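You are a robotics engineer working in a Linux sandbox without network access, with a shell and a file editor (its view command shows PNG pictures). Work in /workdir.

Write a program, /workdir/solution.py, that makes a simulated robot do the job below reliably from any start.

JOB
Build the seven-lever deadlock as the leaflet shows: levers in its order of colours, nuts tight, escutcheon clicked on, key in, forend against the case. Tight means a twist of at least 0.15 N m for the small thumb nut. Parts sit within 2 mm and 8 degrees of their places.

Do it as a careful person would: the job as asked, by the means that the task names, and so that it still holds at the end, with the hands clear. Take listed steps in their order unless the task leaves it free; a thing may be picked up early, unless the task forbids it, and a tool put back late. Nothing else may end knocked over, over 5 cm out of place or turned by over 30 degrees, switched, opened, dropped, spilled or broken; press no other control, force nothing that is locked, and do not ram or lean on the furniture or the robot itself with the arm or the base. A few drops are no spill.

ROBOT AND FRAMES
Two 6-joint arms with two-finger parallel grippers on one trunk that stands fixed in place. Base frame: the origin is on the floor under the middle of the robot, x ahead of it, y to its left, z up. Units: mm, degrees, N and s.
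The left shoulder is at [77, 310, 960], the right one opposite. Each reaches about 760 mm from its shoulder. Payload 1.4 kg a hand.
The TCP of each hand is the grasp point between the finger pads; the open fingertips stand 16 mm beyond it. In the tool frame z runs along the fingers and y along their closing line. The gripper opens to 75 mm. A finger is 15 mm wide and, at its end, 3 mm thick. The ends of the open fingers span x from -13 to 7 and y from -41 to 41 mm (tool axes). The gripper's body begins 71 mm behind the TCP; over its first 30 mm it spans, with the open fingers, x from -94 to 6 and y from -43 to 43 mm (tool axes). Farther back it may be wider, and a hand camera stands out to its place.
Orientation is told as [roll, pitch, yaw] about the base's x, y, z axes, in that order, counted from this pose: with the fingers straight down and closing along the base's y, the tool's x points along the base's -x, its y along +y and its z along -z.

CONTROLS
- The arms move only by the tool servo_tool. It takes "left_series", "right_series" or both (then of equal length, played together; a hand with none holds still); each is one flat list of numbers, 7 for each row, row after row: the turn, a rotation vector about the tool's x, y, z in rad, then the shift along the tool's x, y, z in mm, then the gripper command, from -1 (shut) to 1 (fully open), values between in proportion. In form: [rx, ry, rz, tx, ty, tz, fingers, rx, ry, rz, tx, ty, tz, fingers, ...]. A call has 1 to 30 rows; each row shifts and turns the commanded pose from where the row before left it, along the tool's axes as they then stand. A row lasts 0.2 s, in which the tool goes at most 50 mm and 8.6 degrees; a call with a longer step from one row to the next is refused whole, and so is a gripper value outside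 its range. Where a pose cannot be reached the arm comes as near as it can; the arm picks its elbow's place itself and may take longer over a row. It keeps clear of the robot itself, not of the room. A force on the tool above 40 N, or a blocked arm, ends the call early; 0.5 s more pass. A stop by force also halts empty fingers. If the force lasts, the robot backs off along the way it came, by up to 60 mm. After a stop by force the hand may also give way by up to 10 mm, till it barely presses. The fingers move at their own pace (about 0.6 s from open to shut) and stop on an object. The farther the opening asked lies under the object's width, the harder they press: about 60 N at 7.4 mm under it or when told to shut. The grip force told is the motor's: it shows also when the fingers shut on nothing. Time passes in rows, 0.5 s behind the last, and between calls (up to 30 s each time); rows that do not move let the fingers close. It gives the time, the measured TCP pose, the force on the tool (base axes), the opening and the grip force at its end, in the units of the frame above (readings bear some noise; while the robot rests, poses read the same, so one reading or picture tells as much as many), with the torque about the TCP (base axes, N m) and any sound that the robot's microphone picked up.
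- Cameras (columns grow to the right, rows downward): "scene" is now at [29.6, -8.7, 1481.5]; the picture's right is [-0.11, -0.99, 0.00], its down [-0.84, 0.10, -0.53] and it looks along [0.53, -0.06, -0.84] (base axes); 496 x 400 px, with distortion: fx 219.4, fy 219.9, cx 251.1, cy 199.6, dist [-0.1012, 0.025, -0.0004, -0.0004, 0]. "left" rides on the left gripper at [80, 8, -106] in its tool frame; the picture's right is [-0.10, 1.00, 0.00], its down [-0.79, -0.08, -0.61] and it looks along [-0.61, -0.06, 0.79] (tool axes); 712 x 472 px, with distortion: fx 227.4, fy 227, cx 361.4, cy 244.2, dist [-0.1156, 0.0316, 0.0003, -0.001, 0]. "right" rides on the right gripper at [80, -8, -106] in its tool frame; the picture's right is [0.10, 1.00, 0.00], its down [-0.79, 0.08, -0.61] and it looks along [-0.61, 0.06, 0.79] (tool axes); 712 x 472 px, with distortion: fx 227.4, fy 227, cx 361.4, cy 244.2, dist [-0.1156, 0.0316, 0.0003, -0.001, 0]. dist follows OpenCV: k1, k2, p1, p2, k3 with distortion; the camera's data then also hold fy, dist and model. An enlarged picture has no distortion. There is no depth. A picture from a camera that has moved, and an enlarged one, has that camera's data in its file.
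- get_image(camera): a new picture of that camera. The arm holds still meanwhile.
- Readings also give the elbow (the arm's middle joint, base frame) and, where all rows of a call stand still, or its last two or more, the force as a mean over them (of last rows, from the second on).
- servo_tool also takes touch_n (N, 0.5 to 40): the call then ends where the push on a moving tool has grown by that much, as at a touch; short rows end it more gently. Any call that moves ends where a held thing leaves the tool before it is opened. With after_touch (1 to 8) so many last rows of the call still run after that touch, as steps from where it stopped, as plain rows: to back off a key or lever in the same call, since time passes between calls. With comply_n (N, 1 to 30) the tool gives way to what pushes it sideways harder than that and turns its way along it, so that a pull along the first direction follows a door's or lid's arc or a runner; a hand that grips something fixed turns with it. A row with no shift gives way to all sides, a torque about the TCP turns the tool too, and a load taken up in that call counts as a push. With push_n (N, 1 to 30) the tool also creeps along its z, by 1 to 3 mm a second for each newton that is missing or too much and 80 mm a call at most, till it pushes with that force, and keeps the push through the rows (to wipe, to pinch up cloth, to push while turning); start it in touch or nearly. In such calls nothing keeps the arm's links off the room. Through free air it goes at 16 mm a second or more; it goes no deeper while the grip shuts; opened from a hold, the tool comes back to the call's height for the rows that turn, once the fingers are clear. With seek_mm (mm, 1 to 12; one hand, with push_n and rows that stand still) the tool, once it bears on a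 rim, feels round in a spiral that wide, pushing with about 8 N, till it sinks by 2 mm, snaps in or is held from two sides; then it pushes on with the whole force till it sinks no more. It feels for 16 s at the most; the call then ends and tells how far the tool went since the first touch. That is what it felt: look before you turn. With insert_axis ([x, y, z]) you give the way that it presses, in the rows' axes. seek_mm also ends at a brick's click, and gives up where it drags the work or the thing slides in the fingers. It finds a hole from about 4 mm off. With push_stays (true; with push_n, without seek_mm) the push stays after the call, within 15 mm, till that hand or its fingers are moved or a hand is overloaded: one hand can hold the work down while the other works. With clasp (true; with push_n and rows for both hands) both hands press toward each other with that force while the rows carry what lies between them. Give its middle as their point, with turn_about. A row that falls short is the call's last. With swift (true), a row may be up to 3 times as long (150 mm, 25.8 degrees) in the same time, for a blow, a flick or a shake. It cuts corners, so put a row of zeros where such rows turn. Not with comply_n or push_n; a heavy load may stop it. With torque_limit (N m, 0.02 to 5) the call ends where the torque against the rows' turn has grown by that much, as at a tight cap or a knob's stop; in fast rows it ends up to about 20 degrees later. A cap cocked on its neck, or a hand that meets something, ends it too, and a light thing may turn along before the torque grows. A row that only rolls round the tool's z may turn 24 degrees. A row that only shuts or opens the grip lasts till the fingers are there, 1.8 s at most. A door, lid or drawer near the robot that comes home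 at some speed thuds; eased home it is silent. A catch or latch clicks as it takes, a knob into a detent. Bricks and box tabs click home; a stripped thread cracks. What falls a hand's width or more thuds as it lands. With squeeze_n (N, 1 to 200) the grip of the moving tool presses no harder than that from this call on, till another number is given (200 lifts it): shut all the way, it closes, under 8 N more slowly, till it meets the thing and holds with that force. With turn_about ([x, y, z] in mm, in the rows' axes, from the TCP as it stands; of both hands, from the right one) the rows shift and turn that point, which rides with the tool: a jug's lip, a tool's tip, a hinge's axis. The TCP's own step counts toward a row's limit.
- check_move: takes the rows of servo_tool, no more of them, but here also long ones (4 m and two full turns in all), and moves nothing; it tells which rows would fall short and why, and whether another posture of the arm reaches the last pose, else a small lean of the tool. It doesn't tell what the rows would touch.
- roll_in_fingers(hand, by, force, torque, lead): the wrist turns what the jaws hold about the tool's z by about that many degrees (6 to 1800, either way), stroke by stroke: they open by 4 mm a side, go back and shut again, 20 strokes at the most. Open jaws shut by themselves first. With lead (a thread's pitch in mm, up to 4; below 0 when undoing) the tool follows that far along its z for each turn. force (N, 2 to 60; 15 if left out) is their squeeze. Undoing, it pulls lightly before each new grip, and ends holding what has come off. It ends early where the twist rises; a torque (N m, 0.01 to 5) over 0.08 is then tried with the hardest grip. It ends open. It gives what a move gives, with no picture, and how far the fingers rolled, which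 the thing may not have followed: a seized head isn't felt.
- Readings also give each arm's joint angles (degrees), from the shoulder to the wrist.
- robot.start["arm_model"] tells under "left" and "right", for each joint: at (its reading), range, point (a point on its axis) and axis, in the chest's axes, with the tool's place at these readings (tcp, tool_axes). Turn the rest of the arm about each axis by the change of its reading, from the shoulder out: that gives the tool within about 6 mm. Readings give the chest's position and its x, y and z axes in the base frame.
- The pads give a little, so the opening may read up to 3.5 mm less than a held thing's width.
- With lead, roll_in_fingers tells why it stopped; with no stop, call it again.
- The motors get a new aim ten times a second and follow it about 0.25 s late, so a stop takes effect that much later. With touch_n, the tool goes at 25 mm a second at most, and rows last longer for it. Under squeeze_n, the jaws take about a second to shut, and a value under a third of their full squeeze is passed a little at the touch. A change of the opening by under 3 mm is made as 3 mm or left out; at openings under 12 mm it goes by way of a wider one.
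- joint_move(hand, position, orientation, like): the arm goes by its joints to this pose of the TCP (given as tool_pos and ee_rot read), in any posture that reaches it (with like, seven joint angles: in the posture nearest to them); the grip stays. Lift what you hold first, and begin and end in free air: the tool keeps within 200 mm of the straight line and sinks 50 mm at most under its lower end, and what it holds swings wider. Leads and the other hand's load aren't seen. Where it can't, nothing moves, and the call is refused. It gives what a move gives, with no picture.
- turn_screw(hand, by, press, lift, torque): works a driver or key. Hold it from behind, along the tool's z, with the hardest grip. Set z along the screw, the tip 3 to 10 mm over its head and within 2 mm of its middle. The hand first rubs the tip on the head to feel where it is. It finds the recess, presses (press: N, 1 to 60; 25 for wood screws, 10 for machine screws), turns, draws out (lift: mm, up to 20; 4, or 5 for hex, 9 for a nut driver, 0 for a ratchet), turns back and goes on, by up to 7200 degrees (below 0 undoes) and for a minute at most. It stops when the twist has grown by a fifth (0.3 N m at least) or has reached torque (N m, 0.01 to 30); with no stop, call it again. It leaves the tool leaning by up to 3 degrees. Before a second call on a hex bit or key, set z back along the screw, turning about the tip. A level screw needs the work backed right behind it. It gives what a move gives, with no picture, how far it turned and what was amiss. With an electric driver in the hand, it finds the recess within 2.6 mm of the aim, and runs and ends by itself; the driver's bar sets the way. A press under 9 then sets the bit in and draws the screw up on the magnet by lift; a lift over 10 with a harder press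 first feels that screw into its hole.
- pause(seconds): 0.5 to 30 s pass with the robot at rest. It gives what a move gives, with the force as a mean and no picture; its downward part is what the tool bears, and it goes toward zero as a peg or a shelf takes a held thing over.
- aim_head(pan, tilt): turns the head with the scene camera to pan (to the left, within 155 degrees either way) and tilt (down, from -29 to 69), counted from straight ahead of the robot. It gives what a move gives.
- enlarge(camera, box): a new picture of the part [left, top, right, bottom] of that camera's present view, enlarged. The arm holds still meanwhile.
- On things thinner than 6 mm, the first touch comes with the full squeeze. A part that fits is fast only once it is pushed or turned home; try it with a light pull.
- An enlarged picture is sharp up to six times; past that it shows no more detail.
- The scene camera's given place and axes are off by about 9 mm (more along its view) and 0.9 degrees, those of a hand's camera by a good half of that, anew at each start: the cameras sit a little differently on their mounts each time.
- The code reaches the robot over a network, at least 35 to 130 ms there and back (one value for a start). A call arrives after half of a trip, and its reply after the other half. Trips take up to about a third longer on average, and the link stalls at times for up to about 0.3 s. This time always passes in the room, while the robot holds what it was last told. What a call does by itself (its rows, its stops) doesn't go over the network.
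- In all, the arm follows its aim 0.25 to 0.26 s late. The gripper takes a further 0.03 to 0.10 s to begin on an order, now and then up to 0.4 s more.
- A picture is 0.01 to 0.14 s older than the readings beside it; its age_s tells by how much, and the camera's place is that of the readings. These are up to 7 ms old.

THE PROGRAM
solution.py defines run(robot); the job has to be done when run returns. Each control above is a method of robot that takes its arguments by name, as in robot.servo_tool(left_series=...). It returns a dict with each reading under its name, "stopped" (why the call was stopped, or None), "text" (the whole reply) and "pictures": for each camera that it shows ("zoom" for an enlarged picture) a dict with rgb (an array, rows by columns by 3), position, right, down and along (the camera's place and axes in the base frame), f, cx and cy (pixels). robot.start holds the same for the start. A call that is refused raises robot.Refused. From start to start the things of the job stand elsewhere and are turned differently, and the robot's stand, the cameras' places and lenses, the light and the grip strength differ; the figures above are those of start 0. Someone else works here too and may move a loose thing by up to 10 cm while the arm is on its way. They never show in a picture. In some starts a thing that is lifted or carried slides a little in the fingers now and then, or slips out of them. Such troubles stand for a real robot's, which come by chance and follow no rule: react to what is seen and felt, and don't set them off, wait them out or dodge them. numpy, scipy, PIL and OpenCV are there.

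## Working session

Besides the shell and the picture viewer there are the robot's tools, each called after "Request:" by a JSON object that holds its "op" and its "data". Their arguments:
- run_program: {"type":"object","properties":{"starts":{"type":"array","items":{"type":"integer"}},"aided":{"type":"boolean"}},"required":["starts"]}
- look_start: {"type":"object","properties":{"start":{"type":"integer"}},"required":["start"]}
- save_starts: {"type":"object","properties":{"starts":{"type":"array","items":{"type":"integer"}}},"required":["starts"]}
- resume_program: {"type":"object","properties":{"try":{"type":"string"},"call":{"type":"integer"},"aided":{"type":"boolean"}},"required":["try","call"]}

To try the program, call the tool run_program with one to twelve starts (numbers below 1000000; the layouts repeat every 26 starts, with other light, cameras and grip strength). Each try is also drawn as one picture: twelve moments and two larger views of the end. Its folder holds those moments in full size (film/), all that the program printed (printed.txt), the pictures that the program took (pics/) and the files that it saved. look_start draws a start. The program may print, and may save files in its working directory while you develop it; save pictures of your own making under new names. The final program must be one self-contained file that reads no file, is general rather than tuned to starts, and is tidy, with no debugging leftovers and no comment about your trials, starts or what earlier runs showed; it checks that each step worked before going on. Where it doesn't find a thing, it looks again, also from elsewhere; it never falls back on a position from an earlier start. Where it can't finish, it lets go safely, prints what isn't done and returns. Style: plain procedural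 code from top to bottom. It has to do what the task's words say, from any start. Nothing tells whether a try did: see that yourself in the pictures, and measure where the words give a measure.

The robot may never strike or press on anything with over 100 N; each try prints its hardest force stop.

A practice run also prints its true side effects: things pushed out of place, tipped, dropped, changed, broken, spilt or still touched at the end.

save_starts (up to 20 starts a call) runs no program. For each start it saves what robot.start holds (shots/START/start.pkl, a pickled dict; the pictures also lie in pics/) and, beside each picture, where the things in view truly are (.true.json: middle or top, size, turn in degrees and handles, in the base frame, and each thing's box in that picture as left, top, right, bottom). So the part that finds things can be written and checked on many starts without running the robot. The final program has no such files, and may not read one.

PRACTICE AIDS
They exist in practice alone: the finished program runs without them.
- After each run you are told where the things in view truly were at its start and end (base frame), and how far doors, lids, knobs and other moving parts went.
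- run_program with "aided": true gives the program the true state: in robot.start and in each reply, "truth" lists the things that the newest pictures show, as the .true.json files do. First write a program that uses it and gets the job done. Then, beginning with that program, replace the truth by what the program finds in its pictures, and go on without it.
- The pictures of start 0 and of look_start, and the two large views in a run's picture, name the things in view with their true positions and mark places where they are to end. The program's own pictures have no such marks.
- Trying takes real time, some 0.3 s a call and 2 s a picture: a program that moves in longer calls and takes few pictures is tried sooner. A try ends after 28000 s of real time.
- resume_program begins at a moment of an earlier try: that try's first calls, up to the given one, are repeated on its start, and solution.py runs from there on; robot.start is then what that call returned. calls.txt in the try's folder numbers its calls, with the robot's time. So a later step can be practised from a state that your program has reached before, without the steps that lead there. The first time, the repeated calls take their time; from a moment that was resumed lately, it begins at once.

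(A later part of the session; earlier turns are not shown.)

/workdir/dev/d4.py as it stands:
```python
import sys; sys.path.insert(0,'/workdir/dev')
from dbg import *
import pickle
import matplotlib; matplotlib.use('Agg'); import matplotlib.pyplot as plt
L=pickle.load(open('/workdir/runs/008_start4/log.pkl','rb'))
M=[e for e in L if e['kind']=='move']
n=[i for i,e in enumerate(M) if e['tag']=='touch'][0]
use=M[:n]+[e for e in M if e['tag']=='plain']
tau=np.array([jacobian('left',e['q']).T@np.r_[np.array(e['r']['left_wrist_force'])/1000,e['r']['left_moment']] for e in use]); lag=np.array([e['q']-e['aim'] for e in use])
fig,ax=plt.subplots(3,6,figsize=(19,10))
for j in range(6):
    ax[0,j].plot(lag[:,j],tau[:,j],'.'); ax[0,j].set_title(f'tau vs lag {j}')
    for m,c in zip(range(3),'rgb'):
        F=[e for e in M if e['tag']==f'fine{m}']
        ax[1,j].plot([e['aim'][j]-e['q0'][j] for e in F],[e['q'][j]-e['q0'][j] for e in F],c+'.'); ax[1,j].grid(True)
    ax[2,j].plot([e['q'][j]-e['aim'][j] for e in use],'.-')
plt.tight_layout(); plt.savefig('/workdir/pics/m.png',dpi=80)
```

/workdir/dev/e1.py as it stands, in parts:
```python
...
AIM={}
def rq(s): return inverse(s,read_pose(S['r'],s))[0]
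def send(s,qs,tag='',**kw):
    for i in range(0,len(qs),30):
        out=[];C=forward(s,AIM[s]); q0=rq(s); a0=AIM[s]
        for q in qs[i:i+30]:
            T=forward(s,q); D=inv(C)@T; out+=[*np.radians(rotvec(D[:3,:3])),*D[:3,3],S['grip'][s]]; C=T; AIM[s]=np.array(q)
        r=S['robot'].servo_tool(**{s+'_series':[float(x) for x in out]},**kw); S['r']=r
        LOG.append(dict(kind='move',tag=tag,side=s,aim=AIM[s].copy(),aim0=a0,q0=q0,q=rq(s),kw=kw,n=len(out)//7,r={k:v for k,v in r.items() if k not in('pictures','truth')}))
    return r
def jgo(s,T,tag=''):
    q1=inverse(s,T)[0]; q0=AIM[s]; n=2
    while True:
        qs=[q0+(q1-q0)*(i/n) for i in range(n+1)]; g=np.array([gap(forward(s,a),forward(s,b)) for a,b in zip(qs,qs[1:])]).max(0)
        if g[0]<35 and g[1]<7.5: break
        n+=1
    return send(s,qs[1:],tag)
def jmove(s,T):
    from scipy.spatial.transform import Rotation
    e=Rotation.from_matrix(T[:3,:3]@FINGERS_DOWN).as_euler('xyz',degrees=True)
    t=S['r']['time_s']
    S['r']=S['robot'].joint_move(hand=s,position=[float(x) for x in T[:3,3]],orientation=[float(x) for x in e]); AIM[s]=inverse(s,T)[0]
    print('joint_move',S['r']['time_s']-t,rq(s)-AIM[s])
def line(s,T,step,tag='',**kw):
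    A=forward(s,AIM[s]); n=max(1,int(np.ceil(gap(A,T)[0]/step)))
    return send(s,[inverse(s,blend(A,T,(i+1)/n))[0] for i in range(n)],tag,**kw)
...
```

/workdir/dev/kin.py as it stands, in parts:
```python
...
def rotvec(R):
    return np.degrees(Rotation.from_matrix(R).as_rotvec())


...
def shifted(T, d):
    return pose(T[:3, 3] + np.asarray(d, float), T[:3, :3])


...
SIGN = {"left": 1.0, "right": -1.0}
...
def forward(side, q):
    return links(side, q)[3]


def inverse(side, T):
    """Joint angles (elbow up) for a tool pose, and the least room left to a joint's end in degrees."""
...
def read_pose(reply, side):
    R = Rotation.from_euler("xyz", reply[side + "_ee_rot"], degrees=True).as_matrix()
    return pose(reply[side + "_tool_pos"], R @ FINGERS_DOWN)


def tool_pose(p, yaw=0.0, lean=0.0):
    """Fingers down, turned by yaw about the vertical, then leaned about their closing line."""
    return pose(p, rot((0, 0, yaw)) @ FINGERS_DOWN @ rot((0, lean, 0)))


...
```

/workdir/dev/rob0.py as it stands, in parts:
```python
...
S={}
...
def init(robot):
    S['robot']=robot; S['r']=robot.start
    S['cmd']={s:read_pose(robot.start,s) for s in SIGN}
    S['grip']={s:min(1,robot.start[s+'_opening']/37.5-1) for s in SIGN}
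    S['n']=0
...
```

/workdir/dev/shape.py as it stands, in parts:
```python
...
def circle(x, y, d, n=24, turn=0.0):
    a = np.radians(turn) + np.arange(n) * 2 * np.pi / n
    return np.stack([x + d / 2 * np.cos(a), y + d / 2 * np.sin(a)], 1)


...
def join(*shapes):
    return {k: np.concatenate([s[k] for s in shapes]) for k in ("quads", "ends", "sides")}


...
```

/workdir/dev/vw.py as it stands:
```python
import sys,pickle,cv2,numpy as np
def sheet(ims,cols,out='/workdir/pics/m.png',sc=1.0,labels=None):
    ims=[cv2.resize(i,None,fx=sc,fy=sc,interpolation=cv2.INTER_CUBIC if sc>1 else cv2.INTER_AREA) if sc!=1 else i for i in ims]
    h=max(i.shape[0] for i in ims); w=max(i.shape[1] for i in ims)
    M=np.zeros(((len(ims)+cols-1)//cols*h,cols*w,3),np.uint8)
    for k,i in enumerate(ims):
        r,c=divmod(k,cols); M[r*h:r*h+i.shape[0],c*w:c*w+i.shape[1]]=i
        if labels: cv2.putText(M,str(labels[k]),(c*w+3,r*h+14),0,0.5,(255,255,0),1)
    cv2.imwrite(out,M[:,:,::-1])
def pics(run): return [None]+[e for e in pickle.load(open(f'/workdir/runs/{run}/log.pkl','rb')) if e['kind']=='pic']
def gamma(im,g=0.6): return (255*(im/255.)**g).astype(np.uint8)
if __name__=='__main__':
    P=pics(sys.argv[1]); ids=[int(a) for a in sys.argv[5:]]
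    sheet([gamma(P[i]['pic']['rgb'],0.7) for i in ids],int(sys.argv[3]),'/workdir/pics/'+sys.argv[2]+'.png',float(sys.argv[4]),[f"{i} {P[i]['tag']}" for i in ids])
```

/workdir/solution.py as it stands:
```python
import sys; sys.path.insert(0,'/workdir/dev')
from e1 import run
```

View /workdir/pics/m.png

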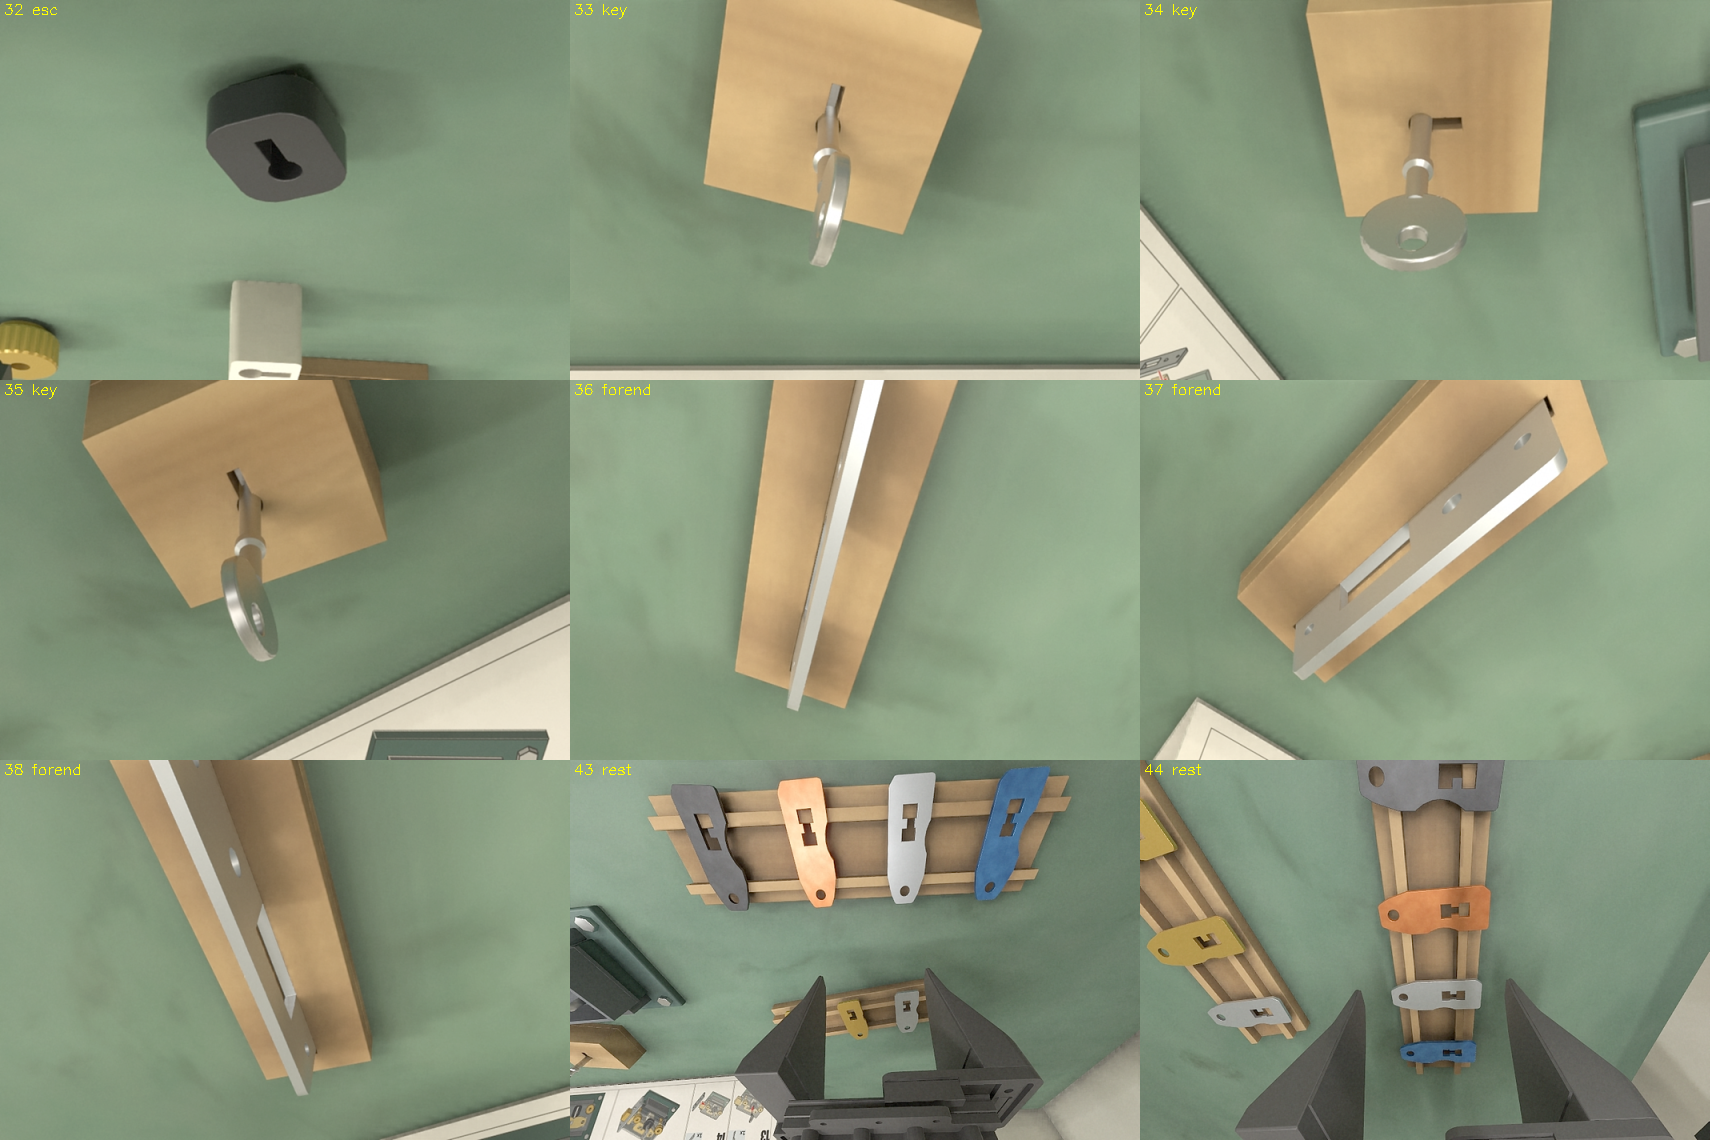

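```bash
cd /workdir && cat >> dev/vw.py <<'E'
def plot(series,title='',w=280,h=260):
    """series: list of (x,y,colour,line)"""
    im=np.full((h,w,3),255,np.uint8); X=np.concatenate([s[0] for s in series]); Y=np.concatenate([s[1] for s in series])
    x0,x1,y0,y1=X.min(),X.max()+1e-9,Y.min(),Y.max()+1e-9
    f=lambda x,y:(int(32+(x-x0)/(x1-x0)*(w-40)),int(h-18-(y-y0)/(y1-y0)*(h-36)))
    def ticks(a,b):
        s=10**np.floor(np.log10((b-a)/2.5)); s*=[1,2,5,10][np.searchsorted([1.5,3.5,7.5],(b-a)/4/s)]; return np.arange(np.ceil(a/s),b/s)*s
    for t in ticks(x0,x1): cv2.line(im,f(t,y0),f(t,y1),(210,)*3); cv2.putText(im,f'{t:g}',(f(t,y0)[0]-8,h-4),0,.33,(0,0,0))
    for t in ticks(y0,y1): cv2.line(im,f(x0,t),f(x1,t),(210,)*3); cv2.putText(im,f'{t:g}',(0,f(x0,t)[1]+3),0,.33,(0,0,0))
    for x,y,c,l in series:
        p=[f(a,b) for a,b in zip(x,y)]
        for k,a in enumerate(p):
            cv2.circle(im,a,2,c,-1)
            if l and k: cv2.line(im,p[k-1],a,c)
    cv2.putText(im,title,(34,12),0,.4,(0,0,0)); return im
E
python3 - <<'E'
s=open('/workdir/dev/d4.py').read()
s=s.replace("import matplotlib; matplotlib.use('Agg'); import matplotlib.pyplot as plt","from vw import plot")
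s=s[:s.index('fig,ax')]+'''
C=[(220,0,0),(0,150,0),(0,0,255)]; ims=[plot([(lag[:,j],tau[:,j],C[2],0)],f'tau vs lag {j}') for j in range(6)]
for j in range(6):
    ims.append(plot([(np.array([e['aim'][j]-e['q0'][j] for e in M if e['tag']==f'fine{m}']),np.array([e['q'][j]-e['q0'][j] for e in M if e['tag']==f'fine{m}']),C[m],0) for m in range(2)],f'moved vs aim-q0 {j}'))
ims+=[plot([(np.arange(len(use)),lag[:,j],C[2],1)],f'lag {j}') for j in range(6)]
sheet(ims,6)
'''
open('/workdir/dev/d4.py','w').write(s)
E
python3 dev/d4.py
```

```text
(no output)
```

View /workdir/pics/m.png

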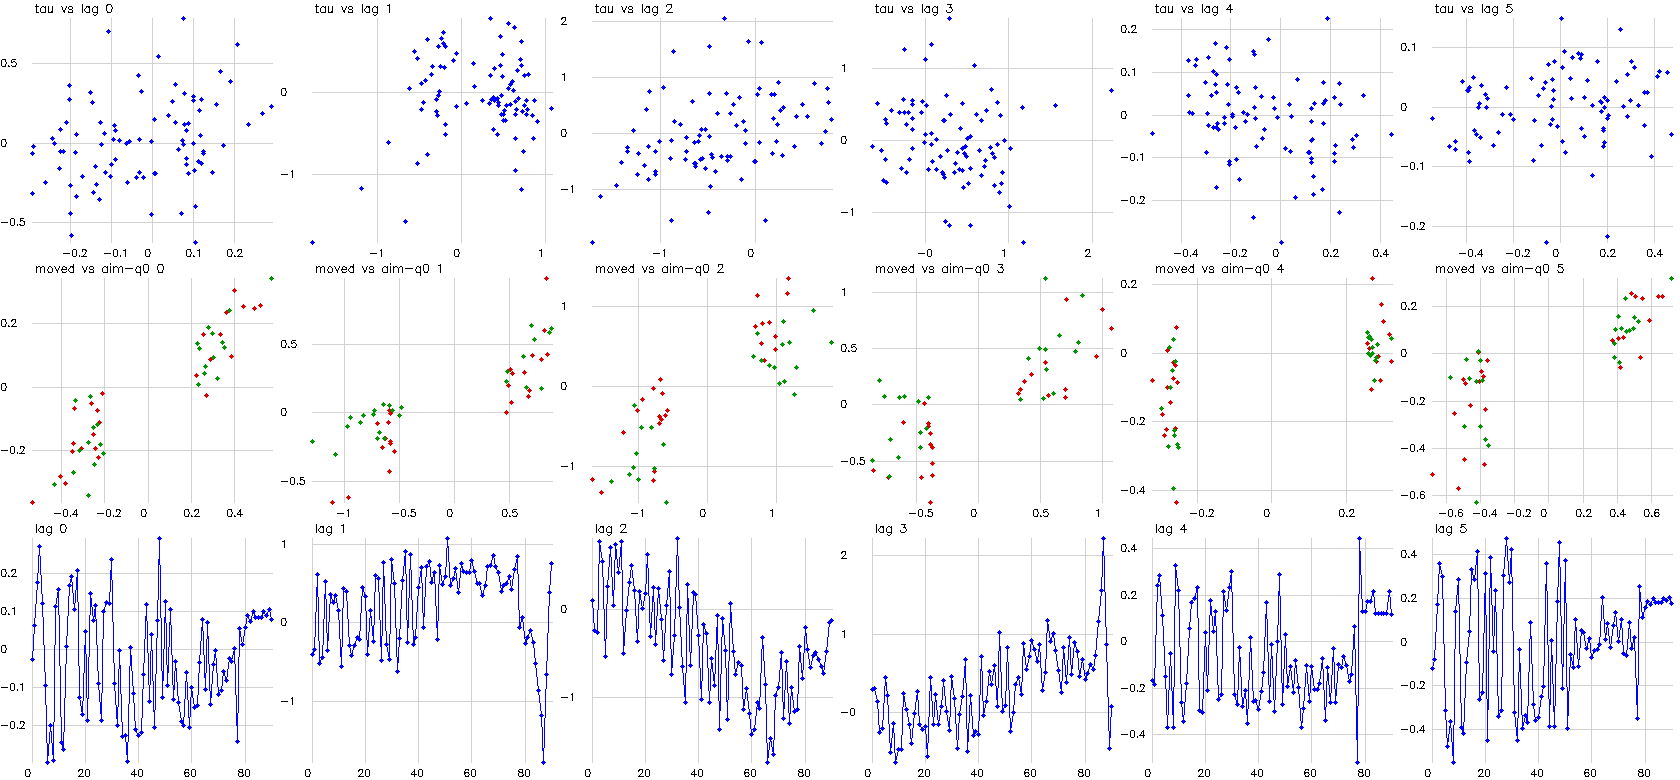

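```bash
cd /workdir && cat > dev/d5.py <<'E'
import sys; sys.path.insert(0,'/workdir/dev')
from dbg import *
import pickle
L=pickle.load(open('/workdir/runs/008_start4/log.pkl','rb'))
M=[e for e in L if e['kind']=='move']
d=np.array([np.delete(e['r']['left_joint angles'],2)-e['q'] for e in M]); print('angles - ik',d.mean(0),d.std(0))
for e in [e for e in M if e['tag']=='fine2'][:25:2]+[e for e in M if e['tag']=='fine1'][:14]:
    q=np.delete(e['r']['left_joint angles'],2); A=forward('left',e['aim']); T=read_pose(e['r'],'left')
    print(e['tag'],e['aim'].round(1),q-e['aim'],T[:3,3]-A[:3,3],rotvec(T[:3,:3]@A[:3,:3].T),e['r']['left_wrist_force'])
print([ (e['r']['right_tool_pos'],e['r']['right_ee_rot']) for e in M[5:9]])
E
python3 dev/d5.py
```

```text
angles - ik [-0.    0.01 -0.   -0.    0.01 -0.01] [0.03 0.05 0.09 0.08 0.05 0.04]
fine2 [37.8 47.2 71.6 51.2 95.9 35.1] [ 0.12  0.42  0.21 -0.38 -0.12 -0.06] [-1.05 -0.61 -3.91] [ 0.11  0.3  -0.18] [-3.5, 4.1, 0.0]
fine2 [37.7 48.7 70.  51.7 95.6 34.9] [-0.05  0.64 -0.69  0.3  -0.09  0.02] [ 0.65 -0.55 -2.21] [0.11 0.3  0.12] [1.7, -0.8, -0.4]
fine2 [37.9 49.  69.7 52.2 95.4 35.1] [-0.15  0.85 -0.78  0.41 -0.36  0.06] [ 0.78 -0.08 -3.11] [-0.08  0.5   0.18] [1.7, -1.3, -0.3]
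fine2 [37.6 50.2 67.6 53.9 94.7 35.4] [-0.08  0.7  -0.92  0.53 -0.12 -0.05] [ 0.83 -0.37 -1.23] [0.11 0.3  0.02] [1.7, -0.7, -0.2]
fine2 [37.4 52.  65.  55.2 94.4 35.5] [-0.13  0.8  -1.29  0.82 -0.08 -0.06] [ 1.58 -0.5  -0.17] [0.11 0.3  0.02] [1.6, -0.9, -0.1]
fine2 [37.3 52.5 63.3 56.8 94.1 35.5] [-0.12  0.61 -1.21  0.71 -0.29 -0.08] [ 1.56 -0.38  0.59] [-0.09  0.2   0.09] [0.1, -0.8, 0.6]
fine2 [37.1 52.5 62.5 57.9 93.7 35.4] [ 0.04  0.47 -0.47  0.37 -0.1   0.14] [-0.85 -0.59 -1.35] [0.11 0.3  0.11] [-5.7, 4.4, 0.0]
fine2 [37.1 52.8 62.1 58.4 93.3 35.7] [ 0.05  0.81 -1.84  1.26 -0.1   0.02] [ 1.11 -2.05  1.76] [ 0.   0.2 -0. ] [5.3, -3.0, 1.0]
fine2 [37.1 53.5 60.1 60.1 92.9 35.8] [-0.02  0.89 -1.72  1.1  -0.04  0.01] [ 1.71 -1.05  0.22] [0.1  0.2  0.11] [3.3, -2.1, 0.2]
fine2 [37.  54.4 58.5 61.6 92.6 35.9] [-0.11  0.71 -0.93  0.53 -0.04 -0.02] [ 0.92  0.15 -1.3 ] [0.1  0.3  0.11] [3.7, -3.2, 0.7]
fine2 [36.4 54.3 59.3 61.4 92.4 35.6] [-0.08  0.53 -1.31  0.83  0.   -0.02] [ 1.38 -0.63  1.51] [ 0.   0.1 -0. ] [0.7, -0.7, 0.3]
fine2 [36.6 55.1 57.6 62.7 92.3 35.9] [-0.04  0.54 -1.19  0.91 -0.17  0.09] [ 0.58 -0.89  0.99] [0.  0.3 0.1] [0.3, 0.4, -0.2]
fine2 [36.6 55.9 55.  64.6 92.  36. ] [ 0.02  0.56 -0.95  0.78  0.04  0.04] [ 0.26 -0.01 -0.41] [0.3  0.3  0.02] [-0.9, 1.3, -0.2]
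fine1 [38.1 44.1 76.9 46.9 97.5 35.7] [ 0.1   0.78 -0.53  0.35  0.24  0.34] [-0.33 -0.2  -3.47] [0.46 0.35 0.24] [0.9, -1.5, -0.3]
fine1 [37.8 45.8 75.3 47.8 97.4 35.4] [ 0.13 -0.28  0.02  0.05  0.12  0.51] [-0.13 -1.03  1.87] [-0.14 -0.24  0.37] [-1.5, 1.3, -0.7]
fine1 [37.7 46.2 74.4 48.3 97.3 35.5] [ 0.14 -0.46  0.42 -0.21  0.25  0.32] [-0.45 -0.22  1.73] [-0.04 -0.34  0.19] [-0.7, 0.8, 0.0]
fine1 [37.5 44.9 75.8 47.7 97.2 35.3] [ 0.28  0.73 -0.58  0.32  0.27  0.46] [-0.45 -1.25 -3.07] [0.46 0.25 0.24] [0.5, -0.8, -0.7]
fine1 [38.  45.  76.2 47.5 97.8 36.2] [-0.13  0.52 -0.35  0.2  -0.29 -0.39] [-0.21  0.48 -2.59] [ 0.14  0.44 -0.27] [1.0, -0.5, 0.4]
fine1 [38.2 46.3 74.8 48.2 97.8 36.3] [-0.2  -0.68  0.9  -0.6  -0.33 -0.48] [-0.36  1.67  1.28] [-0.27 -0.05 -0.29] [-0.3, 1.0, 0.2]
fine1 [37.8 46.4 74.5 48.4 97.3 35.5] [ 0.   -0.29  0.11 -0.09 -0.01  0.02] [ 0.32 -0.28  1.38] [-0.13 -0.14 -0.03] [-1.7, 1.2, 0.0]
fine1 [38.4 45.5 75.4 47.9 97.6 36.2] [-0.27  0.59 -0.72  0.26 -0.31 -0.36] [ 1.77  0.22 -1.37] [-0.06  0.25 -0.21] [1.6, -0.8, -0.2]
fine1 [38.4 45.1 76.1 47.5 97.6 36.1] [-0.27  0.99 -1.07  0.65 -0.28 -0.35] [ 1.43  0.66 -2.44] [ 0.24  0.54 -0.14] [1.6, -1.1, 0.2]
fine1 [38.5 46.5 74.2 48.8 97.6 36.3] [-0.27 -0.29  0.3  -0.53 -0.35 -0.38] [1.69 0.65 0.72] [-0.47 -0.14 -0.13] [2.0, -1.4, -1.4]
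fine1 [37.9 45.3 75.7 47.9 97.  35.5] [-0.03  0.92 -0.68  0.24 -0.04  0.09] [ 0.43 -0.38 -3.95] [0.28 0.35 0.09] [1.3, -1.5, -0.4]
fine1 [38.2 47.  73.7 48.9 97.3 36. ] [-0.17 -0.31  0.34 -0.36 -0.21 -0.29] [ 0.79 -0.17  1.35] [-0.37 -0.15 -0.21] [-1.2, 1.5, 1.1]
fine1 [38.4 47.2 72.8 49.4 97.3 36.2] [-0.16 -0.12  0.06 -0.16 -0.22 -0.25] [1.02 0.7  0.71] [-0.27 -0.05 -0.19] [-1.4, 0.8, -0.8]
fine1 [38.5 46.4 73.7 49.5 97.4 36.3] [-0.3   0.5  -0.38 -0.15 -0.25 -0.29] [ 2.03 -0.1  -2.12] [-0.23  0.07 -0.16] [1.2, -1.1, -0.1]
[([306.1, -129.9, 980.2], [0.0, 0.5, 0.3]), ([306.1, -129.9, 980.2], [0.0, 0.5, 0.3]), ([306.1, -129.9, 980.2], [0.0, 0.5, 0.3]), ([306.1, -129.9, 980.2], [0.0, 0.5, 0.3])]
```

```bash
cd /workdir && cat > dev/e2.py <<'E'
from e1 import *
def ja(s): return np.delete(S['r'][s+'_joint angles'],2)
def run(robot):
    init(robot); rng=np.random.default_rng(1)
    for s in SIGN: AIM[s]=rq(s)
    s='left'; A=tool_pose((420,10,850),0,-15)
    jgo(s,tool_pose((420,10,900),0,-15)); jmove(s,A); qa=inverse(s,A)[0]; out={}
    def rec(k): out.setdefault(k,[]).append(np.r_[AIM[s]-qa,(ja(s)+rq(s))/2-qa,S['r'][s+'_wrist_force']])
    for k in range(14):
        d=rng.normal(size=6)*1.0
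        send(s,[qa+d]*2); 
        line(s,shifted(A,(0,0,12)),20); line(s,A,3); rec('cycle')
        S['r']=robot.pause(seconds=1); rec('paused')
    jmove(s,A); rec('anchored')
    for k in range(6):
        jmove(s,shifted(A,(0,0,12))); jmove(s,A); rec('jm')
    ramp=np.r_[np.arange(0,1.5,.075),np.arange(1.5,-.6,-.075)]
    for t in ramp:
        send(s,[qa+t*np.array([.5,1,-1,.7,.7,.7])]*2); rec('stair')
    pickle.dump({k:np.array(v) for k,v in out.items()},open('out.pkl','wb'))
E
sed -i 's/from e1 /from e2 /' solution.py
```

```text
(no output)
```

Request:
{"op": "run_program", "data": {"starts": [4], "aided": true}}

```text
start 4: the program ran to its end; ended at 129 s after 120 calls; force stops 0; side effects: none; picture: runs/009_start4/film.png
truly, at the start (base frame, mm): deadlock slide middle [294.0, 26.0, 751.0], turned 102.0 degrees; key guide middle [452.0, -313.0, 751.0], turned 174.0 degrees; deadlock lever middle [365.0, 241.0, 759.0], turned 179.0 degrees; deadlock lever middle [513.0, 305.0, 759.0], turned -177.0 degrees; deadlock lever middle [371.0, 357.0, 759.0], turned 178.0 degrees; deadlock lever middle [526.0, 190.0, 759.0], turned -172.0 degrees; deadlock lever middle [362.0, 183.0, 759.0], turned 174.0 degrees; deadlock lever middle [368.0, 299.0, 759.0], turned 178.0 degrees; deadlock lever middle [520.0, 247.0, 759.0], turned -172.0 degrees; deadlock cover middle [344.0, -174.0, 760.0], turned -121.0 degrees; deadlock key middle [538.0, -81.0, 781.0], turned -104.0 degrees; deadlock forend middle [547.0, -292.0, 763.0], turned -98.0 degrees; small thumb nut middle [262.0, -148.0, 745.0], turned -124.0 degrees; small thumb nut middle [476.0, -383.0, 745.0], turned -64.0 degrees; keyhole escutcheon middle [373.0, -308.0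, 746.0], turned -67.0 degrees; cover rest middle [344.0, -174.0, 749.0], turned -121.0 degrees
truly, at the end (base frame, mm): deadlock slide middle [294.0, 26.0, 751.0], turned 102.0 degrees; key guide middle [452.0, -313.0, 751.0], turned 174.0 degrees; deadlock lever middle [365.0, 241.0, 759.0], turned 179.0 degrees; deadlock lever middle [513.0, 305.0, 759.0], turned -177.0 degrees; deadlock lever middle [371.0, 357.0, 759.0], turned 178.0 degrees; deadlock lever middle [526.0, 190.0, 759.0], turned -172.0 degrees; deadlock lever middle [362.0, 183.0, 759.0], turned 174.0 degrees; deadlock lever middle [368.0, 299.0, 759.0], turned 178.0 degrees; deadlock lever middle [520.0, 247.0, 759.0], turned -172.0 degrees; deadlock cover middle [344.0, -174.0, 760.0], turned -121.0 degrees; deadlock key middle [538.0, -81.0, 781.0], turned -104.0 degrees; deadlock forend middle [547.0, -292.0, 763.0], turned -98.0 degrees; small thumb nut middle [262.0, -148.0, 745.0], turned -124.0 degrees; small thumb nut middle [476.0, -383.0, 745.0], turned -64.0 degrees; keyhole escutcheon middle [373.0, -308.0, 746.0], turned -67.0 degrees; key stand middle [535.0, -80.0, 754.0], turned -104.0 degrees
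joint_move 0.8999999999999995 [ 0.12 -0.13 -0.23  0.08 -0.35 -0.22]
joint_move 0.7000000000000028 [-0.07 -0.48  0.32 -0.11 -0.35 -0.21]
joint_move 0.7999999999999972 [-0.04  0.12  0.49 -0.39 -0.37 -0.2 ]
joint_move 0.7999999999999972 [-0.07 -0.52  0.14 -0.17 -0.36 -0.15]
joint_move 0.8000000000000114 [-0.06  0.12  0.6  -0.36 -0.36 -0.2 ]
joint_move 0.7999999999999972 [-0.02 -0.42 -0.03 -0.02 -0.44 -0.19]
joint_move 0.7999999999999972 [ 0.01  0.14  0.73 -0.52 -0.37 -0.23]
joint_move 0.7000000000000028 [ 0.12 -0.38 -0.19  0.01 -0.23 -0.17]
joint_move 0.7999999999999972 [-0.07  0.25  0.46 -0.28 -0.28 -0.19]
joint_move 0.7999999999999972 [ 0.12 -0.39 -0.22  0.05 -0.23 -0.17]
joint_move 0.7999999999999972 [-0.04  0.19  0.59 -0.31 -0.22 -0.25]
joint_move 0.7000000000000028 [ 0.01 -0.34 -0.22  0.14 -0.21 -0.15]
joint_move 0.7999999999999972 [-0.03  0.25  0.49 -0.32 -0.27 -0.16]
joint_move 0.8000000000000114 [-0.03 -0.34 -0.19  0.1  -0.22 -0.2 ]
```

```bash
cd /workdir && python3 - <<'E'
import sys,pickle,glob; sys.path.insert(0,'dev')
from vw import *
o=pickle.load(open(sorted(glob.glob('runs/*/out.pkl'))[-1],'rb'))
R,G,B=(220,0,0),(0,150,0),(0,0,255)
ims=[plot([(np.arange(14),o['cycle'][:,6+j],R,1),(np.arange(14),o['paused'][:,6+j],B,1),(np.arange(14,21),np.r_[o['anchored'][:,6+j],o['jm'][:,6+j]],G,1)],f'cycle {j}') for j in range(6)]
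ims+=[plot([(o['stair'][:,j],o['stair'][:,6+j],B,1)],f'stair {j}') for j in range(6)]
sheet(ims,6)
E
```

```text
(no output)
```

View /workdir/pics/m.png

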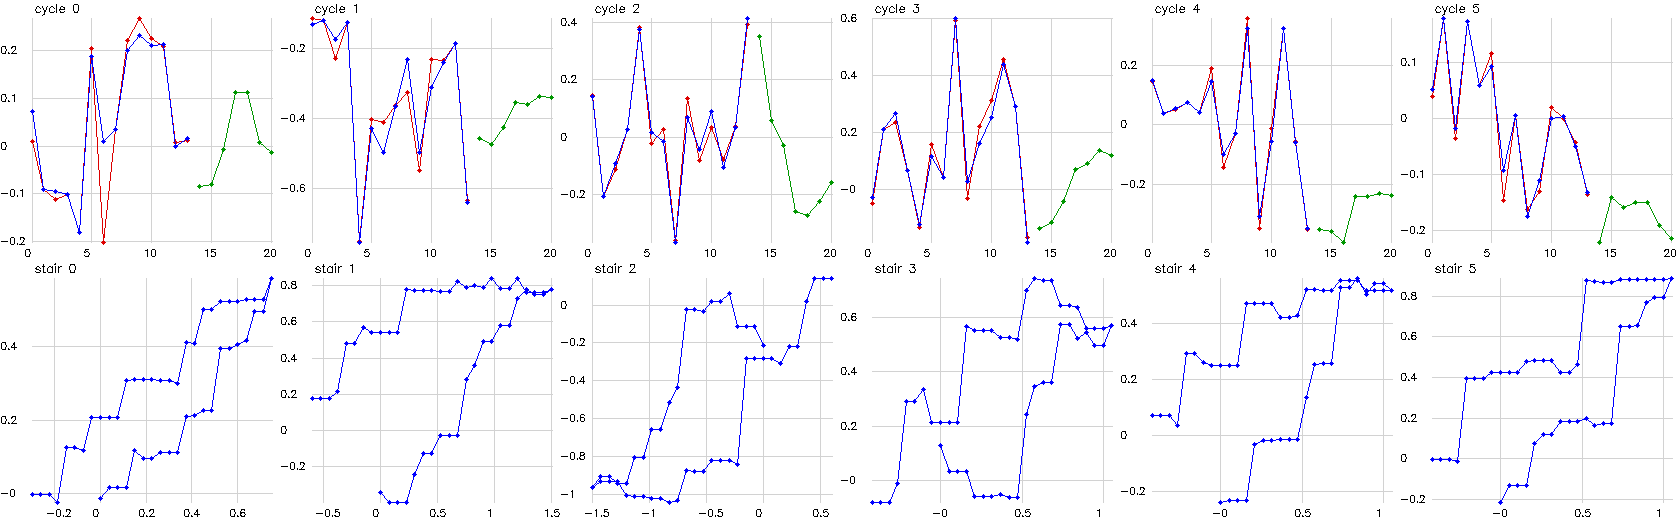

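```bash
cd /workdir && python3 - <<'E'
import sys,pickle,glob; sys.path.insert(0,'dev')
from kin import *
np.set_printoptions(precision=2,suppress=True,linewidth=170)
o=pickle.load(open(sorted(glob.glob('runs/*/out.pkl'))[-1],'rb'))['stair']
s='left'; A=tool_pose((420,10,850),0,-15); qa=inverse(s,A)[0]
for i,r in enumerate(o):
    C=forward(s,qa+r[:6]); T=forward(s,qa+r[6:12]); d=r[6:12]-o[max(i-1,0),6:12]
    print(i,C[:3,3]-A[:3,3],rotvec(C[:3,:3]@A[:3,:3].T),' '.join('  .  ' if abs(x)<.06 else f'{x:+.2f}' for x in d),r[12:])
E
```

```text
0 [ 0. -0.  0.] [0. 0. 0.]   .     .     .     .     .     .   [ 0.9 -0.1  0.5]
1 [-0.07 -0.17 -0.25] [0.06 0.01 0.02]   .     .   +0.10 -0.09   .   +0.08 [ 0.4 -0.6 -0.1]
2 [-0.14 -0.35 -0.5 ] [0.12 0.02 0.05]   .     .     .     .     .     .   [ 0.1 -0.6  1.1]
3 [-0.22 -0.52 -0.75] [0.18 0.03 0.07]   .     .     .     .     .     .   [ 0.8 -0.6 -0.1]
4 [-0.29 -0.69 -1.  ] [0.24 0.03 0.1 ] +0.10 +0.15 +0.17 -0.09 +0.20 +0.21 [-1.1  1.5 -0.4]
5 [-0.36 -0.86 -1.26] [0.3  0.04 0.12]   .   +0.12   .     .     .     .   [-1.7  0.5  1.1]
6 [-0.44 -1.03 -1.51] [0.36 0.05 0.14]   .     .     .     .     .     .   [-1.6  1.3 -0.2]
7 [-0.51 -1.21 -1.76] [0.42 0.06 0.17]   .   +0.10   .     .     .   +0.07 [-0.1  0.1  0.7]
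8 [-0.58 -1.38 -2.01] [0.48 0.07 0.19]   .     .     .     .     .     .   [-0.1  1.2 -0.3]
9 [-0.66 -1.55 -2.26] [0.54 0.07 0.21]   .     .     .     .     .     .   [-0.5  1.7 -0.2]
10 [-0.73 -1.72 -2.51] [0.59 0.08 0.24] +0.10 +0.31 -0.41 +0.31 +0.15   .   [-1.7  1.3  0.4]
11 [-0.81 -1.89 -2.77] [0.65 0.09 0.26]   .   +0.08 -0.08 +0.11 +0.12   .   [-1.1  1.7 -0.7]
12 [-0.88 -2.06 -3.02] [0.71 0.09 0.28]   .   +0.13 -0.14   .     .     .   [-1.2  1.6  0. ]
13 [-0.96 -2.23 -3.27] [0.77 0.1  0.31]   .     .     .     .     .     .   [-2.   0.2  0.2]
14 [-1.03 -2.4  -3.52] [0.83 0.11 0.33] +0.17 +0.09 -0.15 +0.21 +0.27 +0.48 [-0.9  0.9 -0.1]
15 [-1.11 -2.57 -3.77] [0.89 0.12 0.35]   .     .     .     .     .     .   [-1.   1.4 -0.2]
16 [-1.18 -2.74 -4.03] [0.95 0.12 0.38]   .   +0.15 -0.14   .     .     .   [-0.9  2.  -0.5]
17 [-1.26 -2.91 -4.28] [1.01 0.13 0.4 ]   .     .     .     .     .   +0.11 [-1.5  1.9  0.1]
18 [-1.34 -3.08 -4.53] [1.07 0.14 0.42] +0.08   .     .     .     .     .   [-1.2  1.4  0.4]
19 [-1.41 -3.25 -4.78] [1.13 0.14 0.45]   .     .     .     .     .     .   [-1.3  2.1 -0.4]
20 [-1.49 -3.42 -5.04] [1.19 0.15 0.47] +0.09   .     .   +0.07   .   +0.10 [-1.   1.5  0.4]
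21 [-1.41 -3.25 -4.78] [1.13 0.14 0.45]   .     .     .     .     .     .   [-1.   1.6  0.8]
22 [-1.34 -3.08 -4.53] [1.07 0.14 0.42]   .     .     .     .     .     .   [-0.7  1.8  0.3]
23 [-1.26 -2.91 -4.28] [1.01 0.13 0.4 ]   .     .     .     .     .     .   [-1.6  0.6 -0.5]
24 [-1.18 -2.74 -4.03] [0.95 0.12 0.38]   .   +0.07 -0.07 +0.08   .     .   [-1.5  0.2  0. ]
25 [-1.11 -2.57 -3.77] [0.89 0.12 0.35]   .     .     .     .     .     .   [-1.   1.3  0.1]
26 [-1.03 -2.4  -3.52] [0.83 0.11 0.33]   .     .     .     .     .     .   [-1.2  0.8  0. ]
27 [-0.96 -2.23 -3.27] [0.77 0.1  0.31]   .     .     .   +0.09   .     .   [-1.4  1.3 -0.5]
28 [-0.88 -2.06 -3.02] [0.71 0.09 0.28]   .     .     .     .     .     .   [-0.5  0.2 -0.3]
29 [-0.81 -1.89 -2.77] [0.65 0.09 0.26] -0.09   .     .     .     .     .   [-0.8  0.8 -0.6]
30 [-0.73 -1.72 -2.51] [0.59 0.08 0.24]   .     .     .     .     .     .   [-0.2 -0.5 -0.9]
31 [-0.66 -1.55 -2.26] [0.54 0.07 0.21] -0.11   .   +0.16 -0.18 -0.09 -0.41 [-0.5  0.1 -0.1]
32 [-0.58 -1.38 -2.01] [0.48 0.07 0.19]   .     .     .     .     .     .   [-0.2 -1.5  0.4]
33 [-0.51 -1.21 -1.76] [0.42 0.06 0.17]   .     .     .     .     .     .   [ 0.1 -0.2 -0.1]
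34 [-0.44 -1.03 -1.51] [0.36 0.05 0.14]   .     .     .     .     .     .   [ 1.4 -0.2  0.2]
35 [-0.36 -0.86 -1.26] [0.3  0.04 0.12]   .     .     .     .     .     .   [ 1.  -0.7  0.1]
36 [-0.29 -0.69 -1.  ] [0.24 0.03 0.1 ]   .     .     .     .     .     .   [ 1.1 -0.7  0. ]
37 [-0.22 -0.52 -0.75] [0.18 0.03 0.07]   .     .     .     .     .     .   [ 1.3 -1.2  0.1]
38 [-0.14 -0.35 -0.5 ] [0.12 0.02 0.05] -0.10 -0.24 +0.56 -0.36 -0.22   .   [ 1.8 -1.5 -0.4]
39 [-0.07 -0.17 -0.25] [0.06 0.01 0.02]   .     .     .     .     .     .   [ 1.7 -0.5  0.1]
40 [ 0. -0.  0.] [0. 0. 0.]   .     .     .     .     .     .   [ 0.9 -0.4  0.6]
41 [0.07 0.17 0.25] [-0.06 -0.01 -0.02]   .     .     .     .     .     .   [ 1.8 -2.  -0.5]
42 [0.14 0.35 0.5 ] [-0.12 -0.02 -0.05] -0.09   .     .   +0.12   .     .   [-2.   2.9 -0.6]
43 [0.21 0.52 0.75] [-0.18 -0.03 -0.07]   .   -0.09 +0.09   .     .     .   [ 1.4 -0.4 -0.4]
44 [0.28 0.69 1.  ] [-0.24 -0.04 -0.1 ]   .     .     .     .     .     .   [ 0.7 -1.6 -0.2]
45 [0.35 0.87 1.25] [-0.3  -0.04 -0.12] -0.15 -0.26 +0.24 -0.30 -0.26 -0.41 [ 0.7 -0.7  0. ]
46 [0.42 1.04 1.5 ] [-0.36 -0.05 -0.14]   .     .   +0.12 -0.07   .     .   [-0.4 -0.6 -0.2]
47 [0.49 1.22 1.76] [-0.42 -0.06 -0.17]   .     .     .     .     .     .   [ 0.2 -1.2  0.3]
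48 [0.56 1.39 2.01] [-0.47 -0.07 -0.19]   .     .     .     .     .     .   [ 0.2 -1.  -0.1]
```

```bash
cd /workdir
python3 - <<'E'
import sys; sys.path.insert(0,'dev')
from vw import *
P=pics('005_start3')
print([(p['tag'],p['box'],round(p['pic']['f'])) for p in P[1:]])
sheet([gamma(p['pic']['rgb'],.8) for p in P[1:10]],3,sc=1.0)
E
```

```text
[('wide', None, 230), ('tile', [np.float64(91.10134854370068), np.float64(139.83208055962967), np.float64(191.10134854370068), np.float64(219.83208055962967)], 1052), ('tile', [np.float64(164.3335097061355), np.float64(139.83208055962967), np.float64(264.3335097061355), np.float64(219.83208055962967)], 1113), ('tile', [np.float64(237.56567086857032), np.float64(139.83208055962967), np.float64(337.56567086857035), np.float64(219.83208055962967)], 1113), ('tile', [np.float64(310.79783203100516), np.float64(139.83208055962967), np.float64(410.79783203100516), np.float64(219.83208055962967)], 1051), ('tile', [np.float64(91.10134854370068), np.float64(203.41534152165605), np.float64(191.10134854370068), np.float64(283.41534152165605)], 1042), ('tile', [np.float64(164.3335097061355), np.float64(203.41534152165605), np.float64(264.3335097061355), np.float64(283.41534152165605)], 1102), ('tile', [np.float64(237.56567086857032), np.float64(203.41534152165605), np.float64(337.56567086857035), np.float64(283.41534152165605)], 1101), ('tile', [np.float64(310.79783203100516), np.float64(203.41534152165605), np.float64(410.79783203100516), np.float64(283.41534152165605)], 1040), ('leaflet', [np.float64(180.13106411763425), np.float64(68.73453710439603), np.float64(305.8531715453944), np.float64(176.78832556012196)], 800)]
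```

View /workdir/pics/m.png

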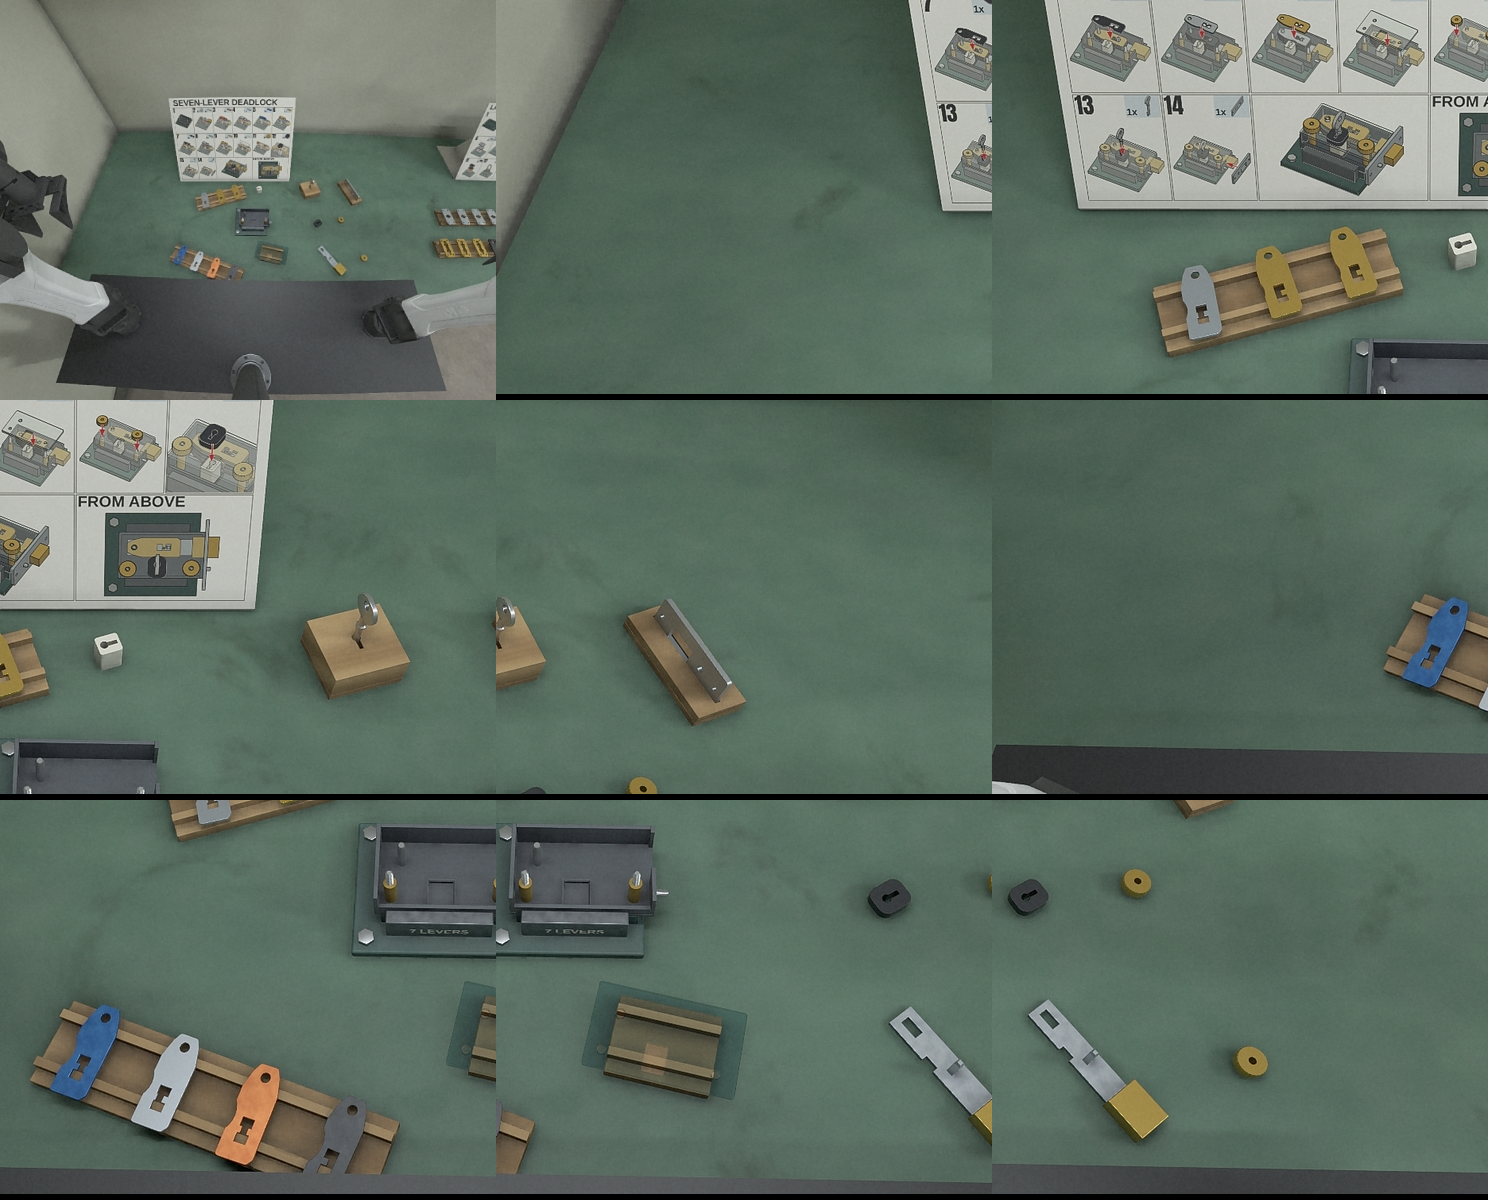

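```bash
cd /workdir && python3 - <<'E'
import json,glob,sys
d=json.load(open(glob.glob('shots/4/pics/*scene.true.json')[0])); print({k:(v if k!='things' else len(v)) for k,v in d.items()}); print({k for t in d['things'] for k in t})
sys.path.insert(0,'dev')
from vw import *
P=pics('005_start3')
a=P[4]['pic']['rgb'][90:205,75:255]; b=P[3]['pic']['rgb'][90:205,255:435]; c=P[4]['pic']['rgb'][0:95,75:265]
sheet([gamma(i,.8) for i in (a,b,c)],3,sc=3.2)
E
ls runs/002_start0 runs/004_start0/pics | head -40
```

```text
{'time_s': 0.0, 'things': 16}
{'tilt', 'foot_top_z', 'yaw', 'centre', 'size', 'name', 'box'}
runs/002_start0:
calls.txt
film
film.png
pics
printed.txt
solution.py

runs/004_start0/pics:
000_left.json
000_left.png
000_right.json
000_right.png
000_scene.json
000_scene.png
038_right.json
038_right.png
039_zoom.json
039_zoom.png
```

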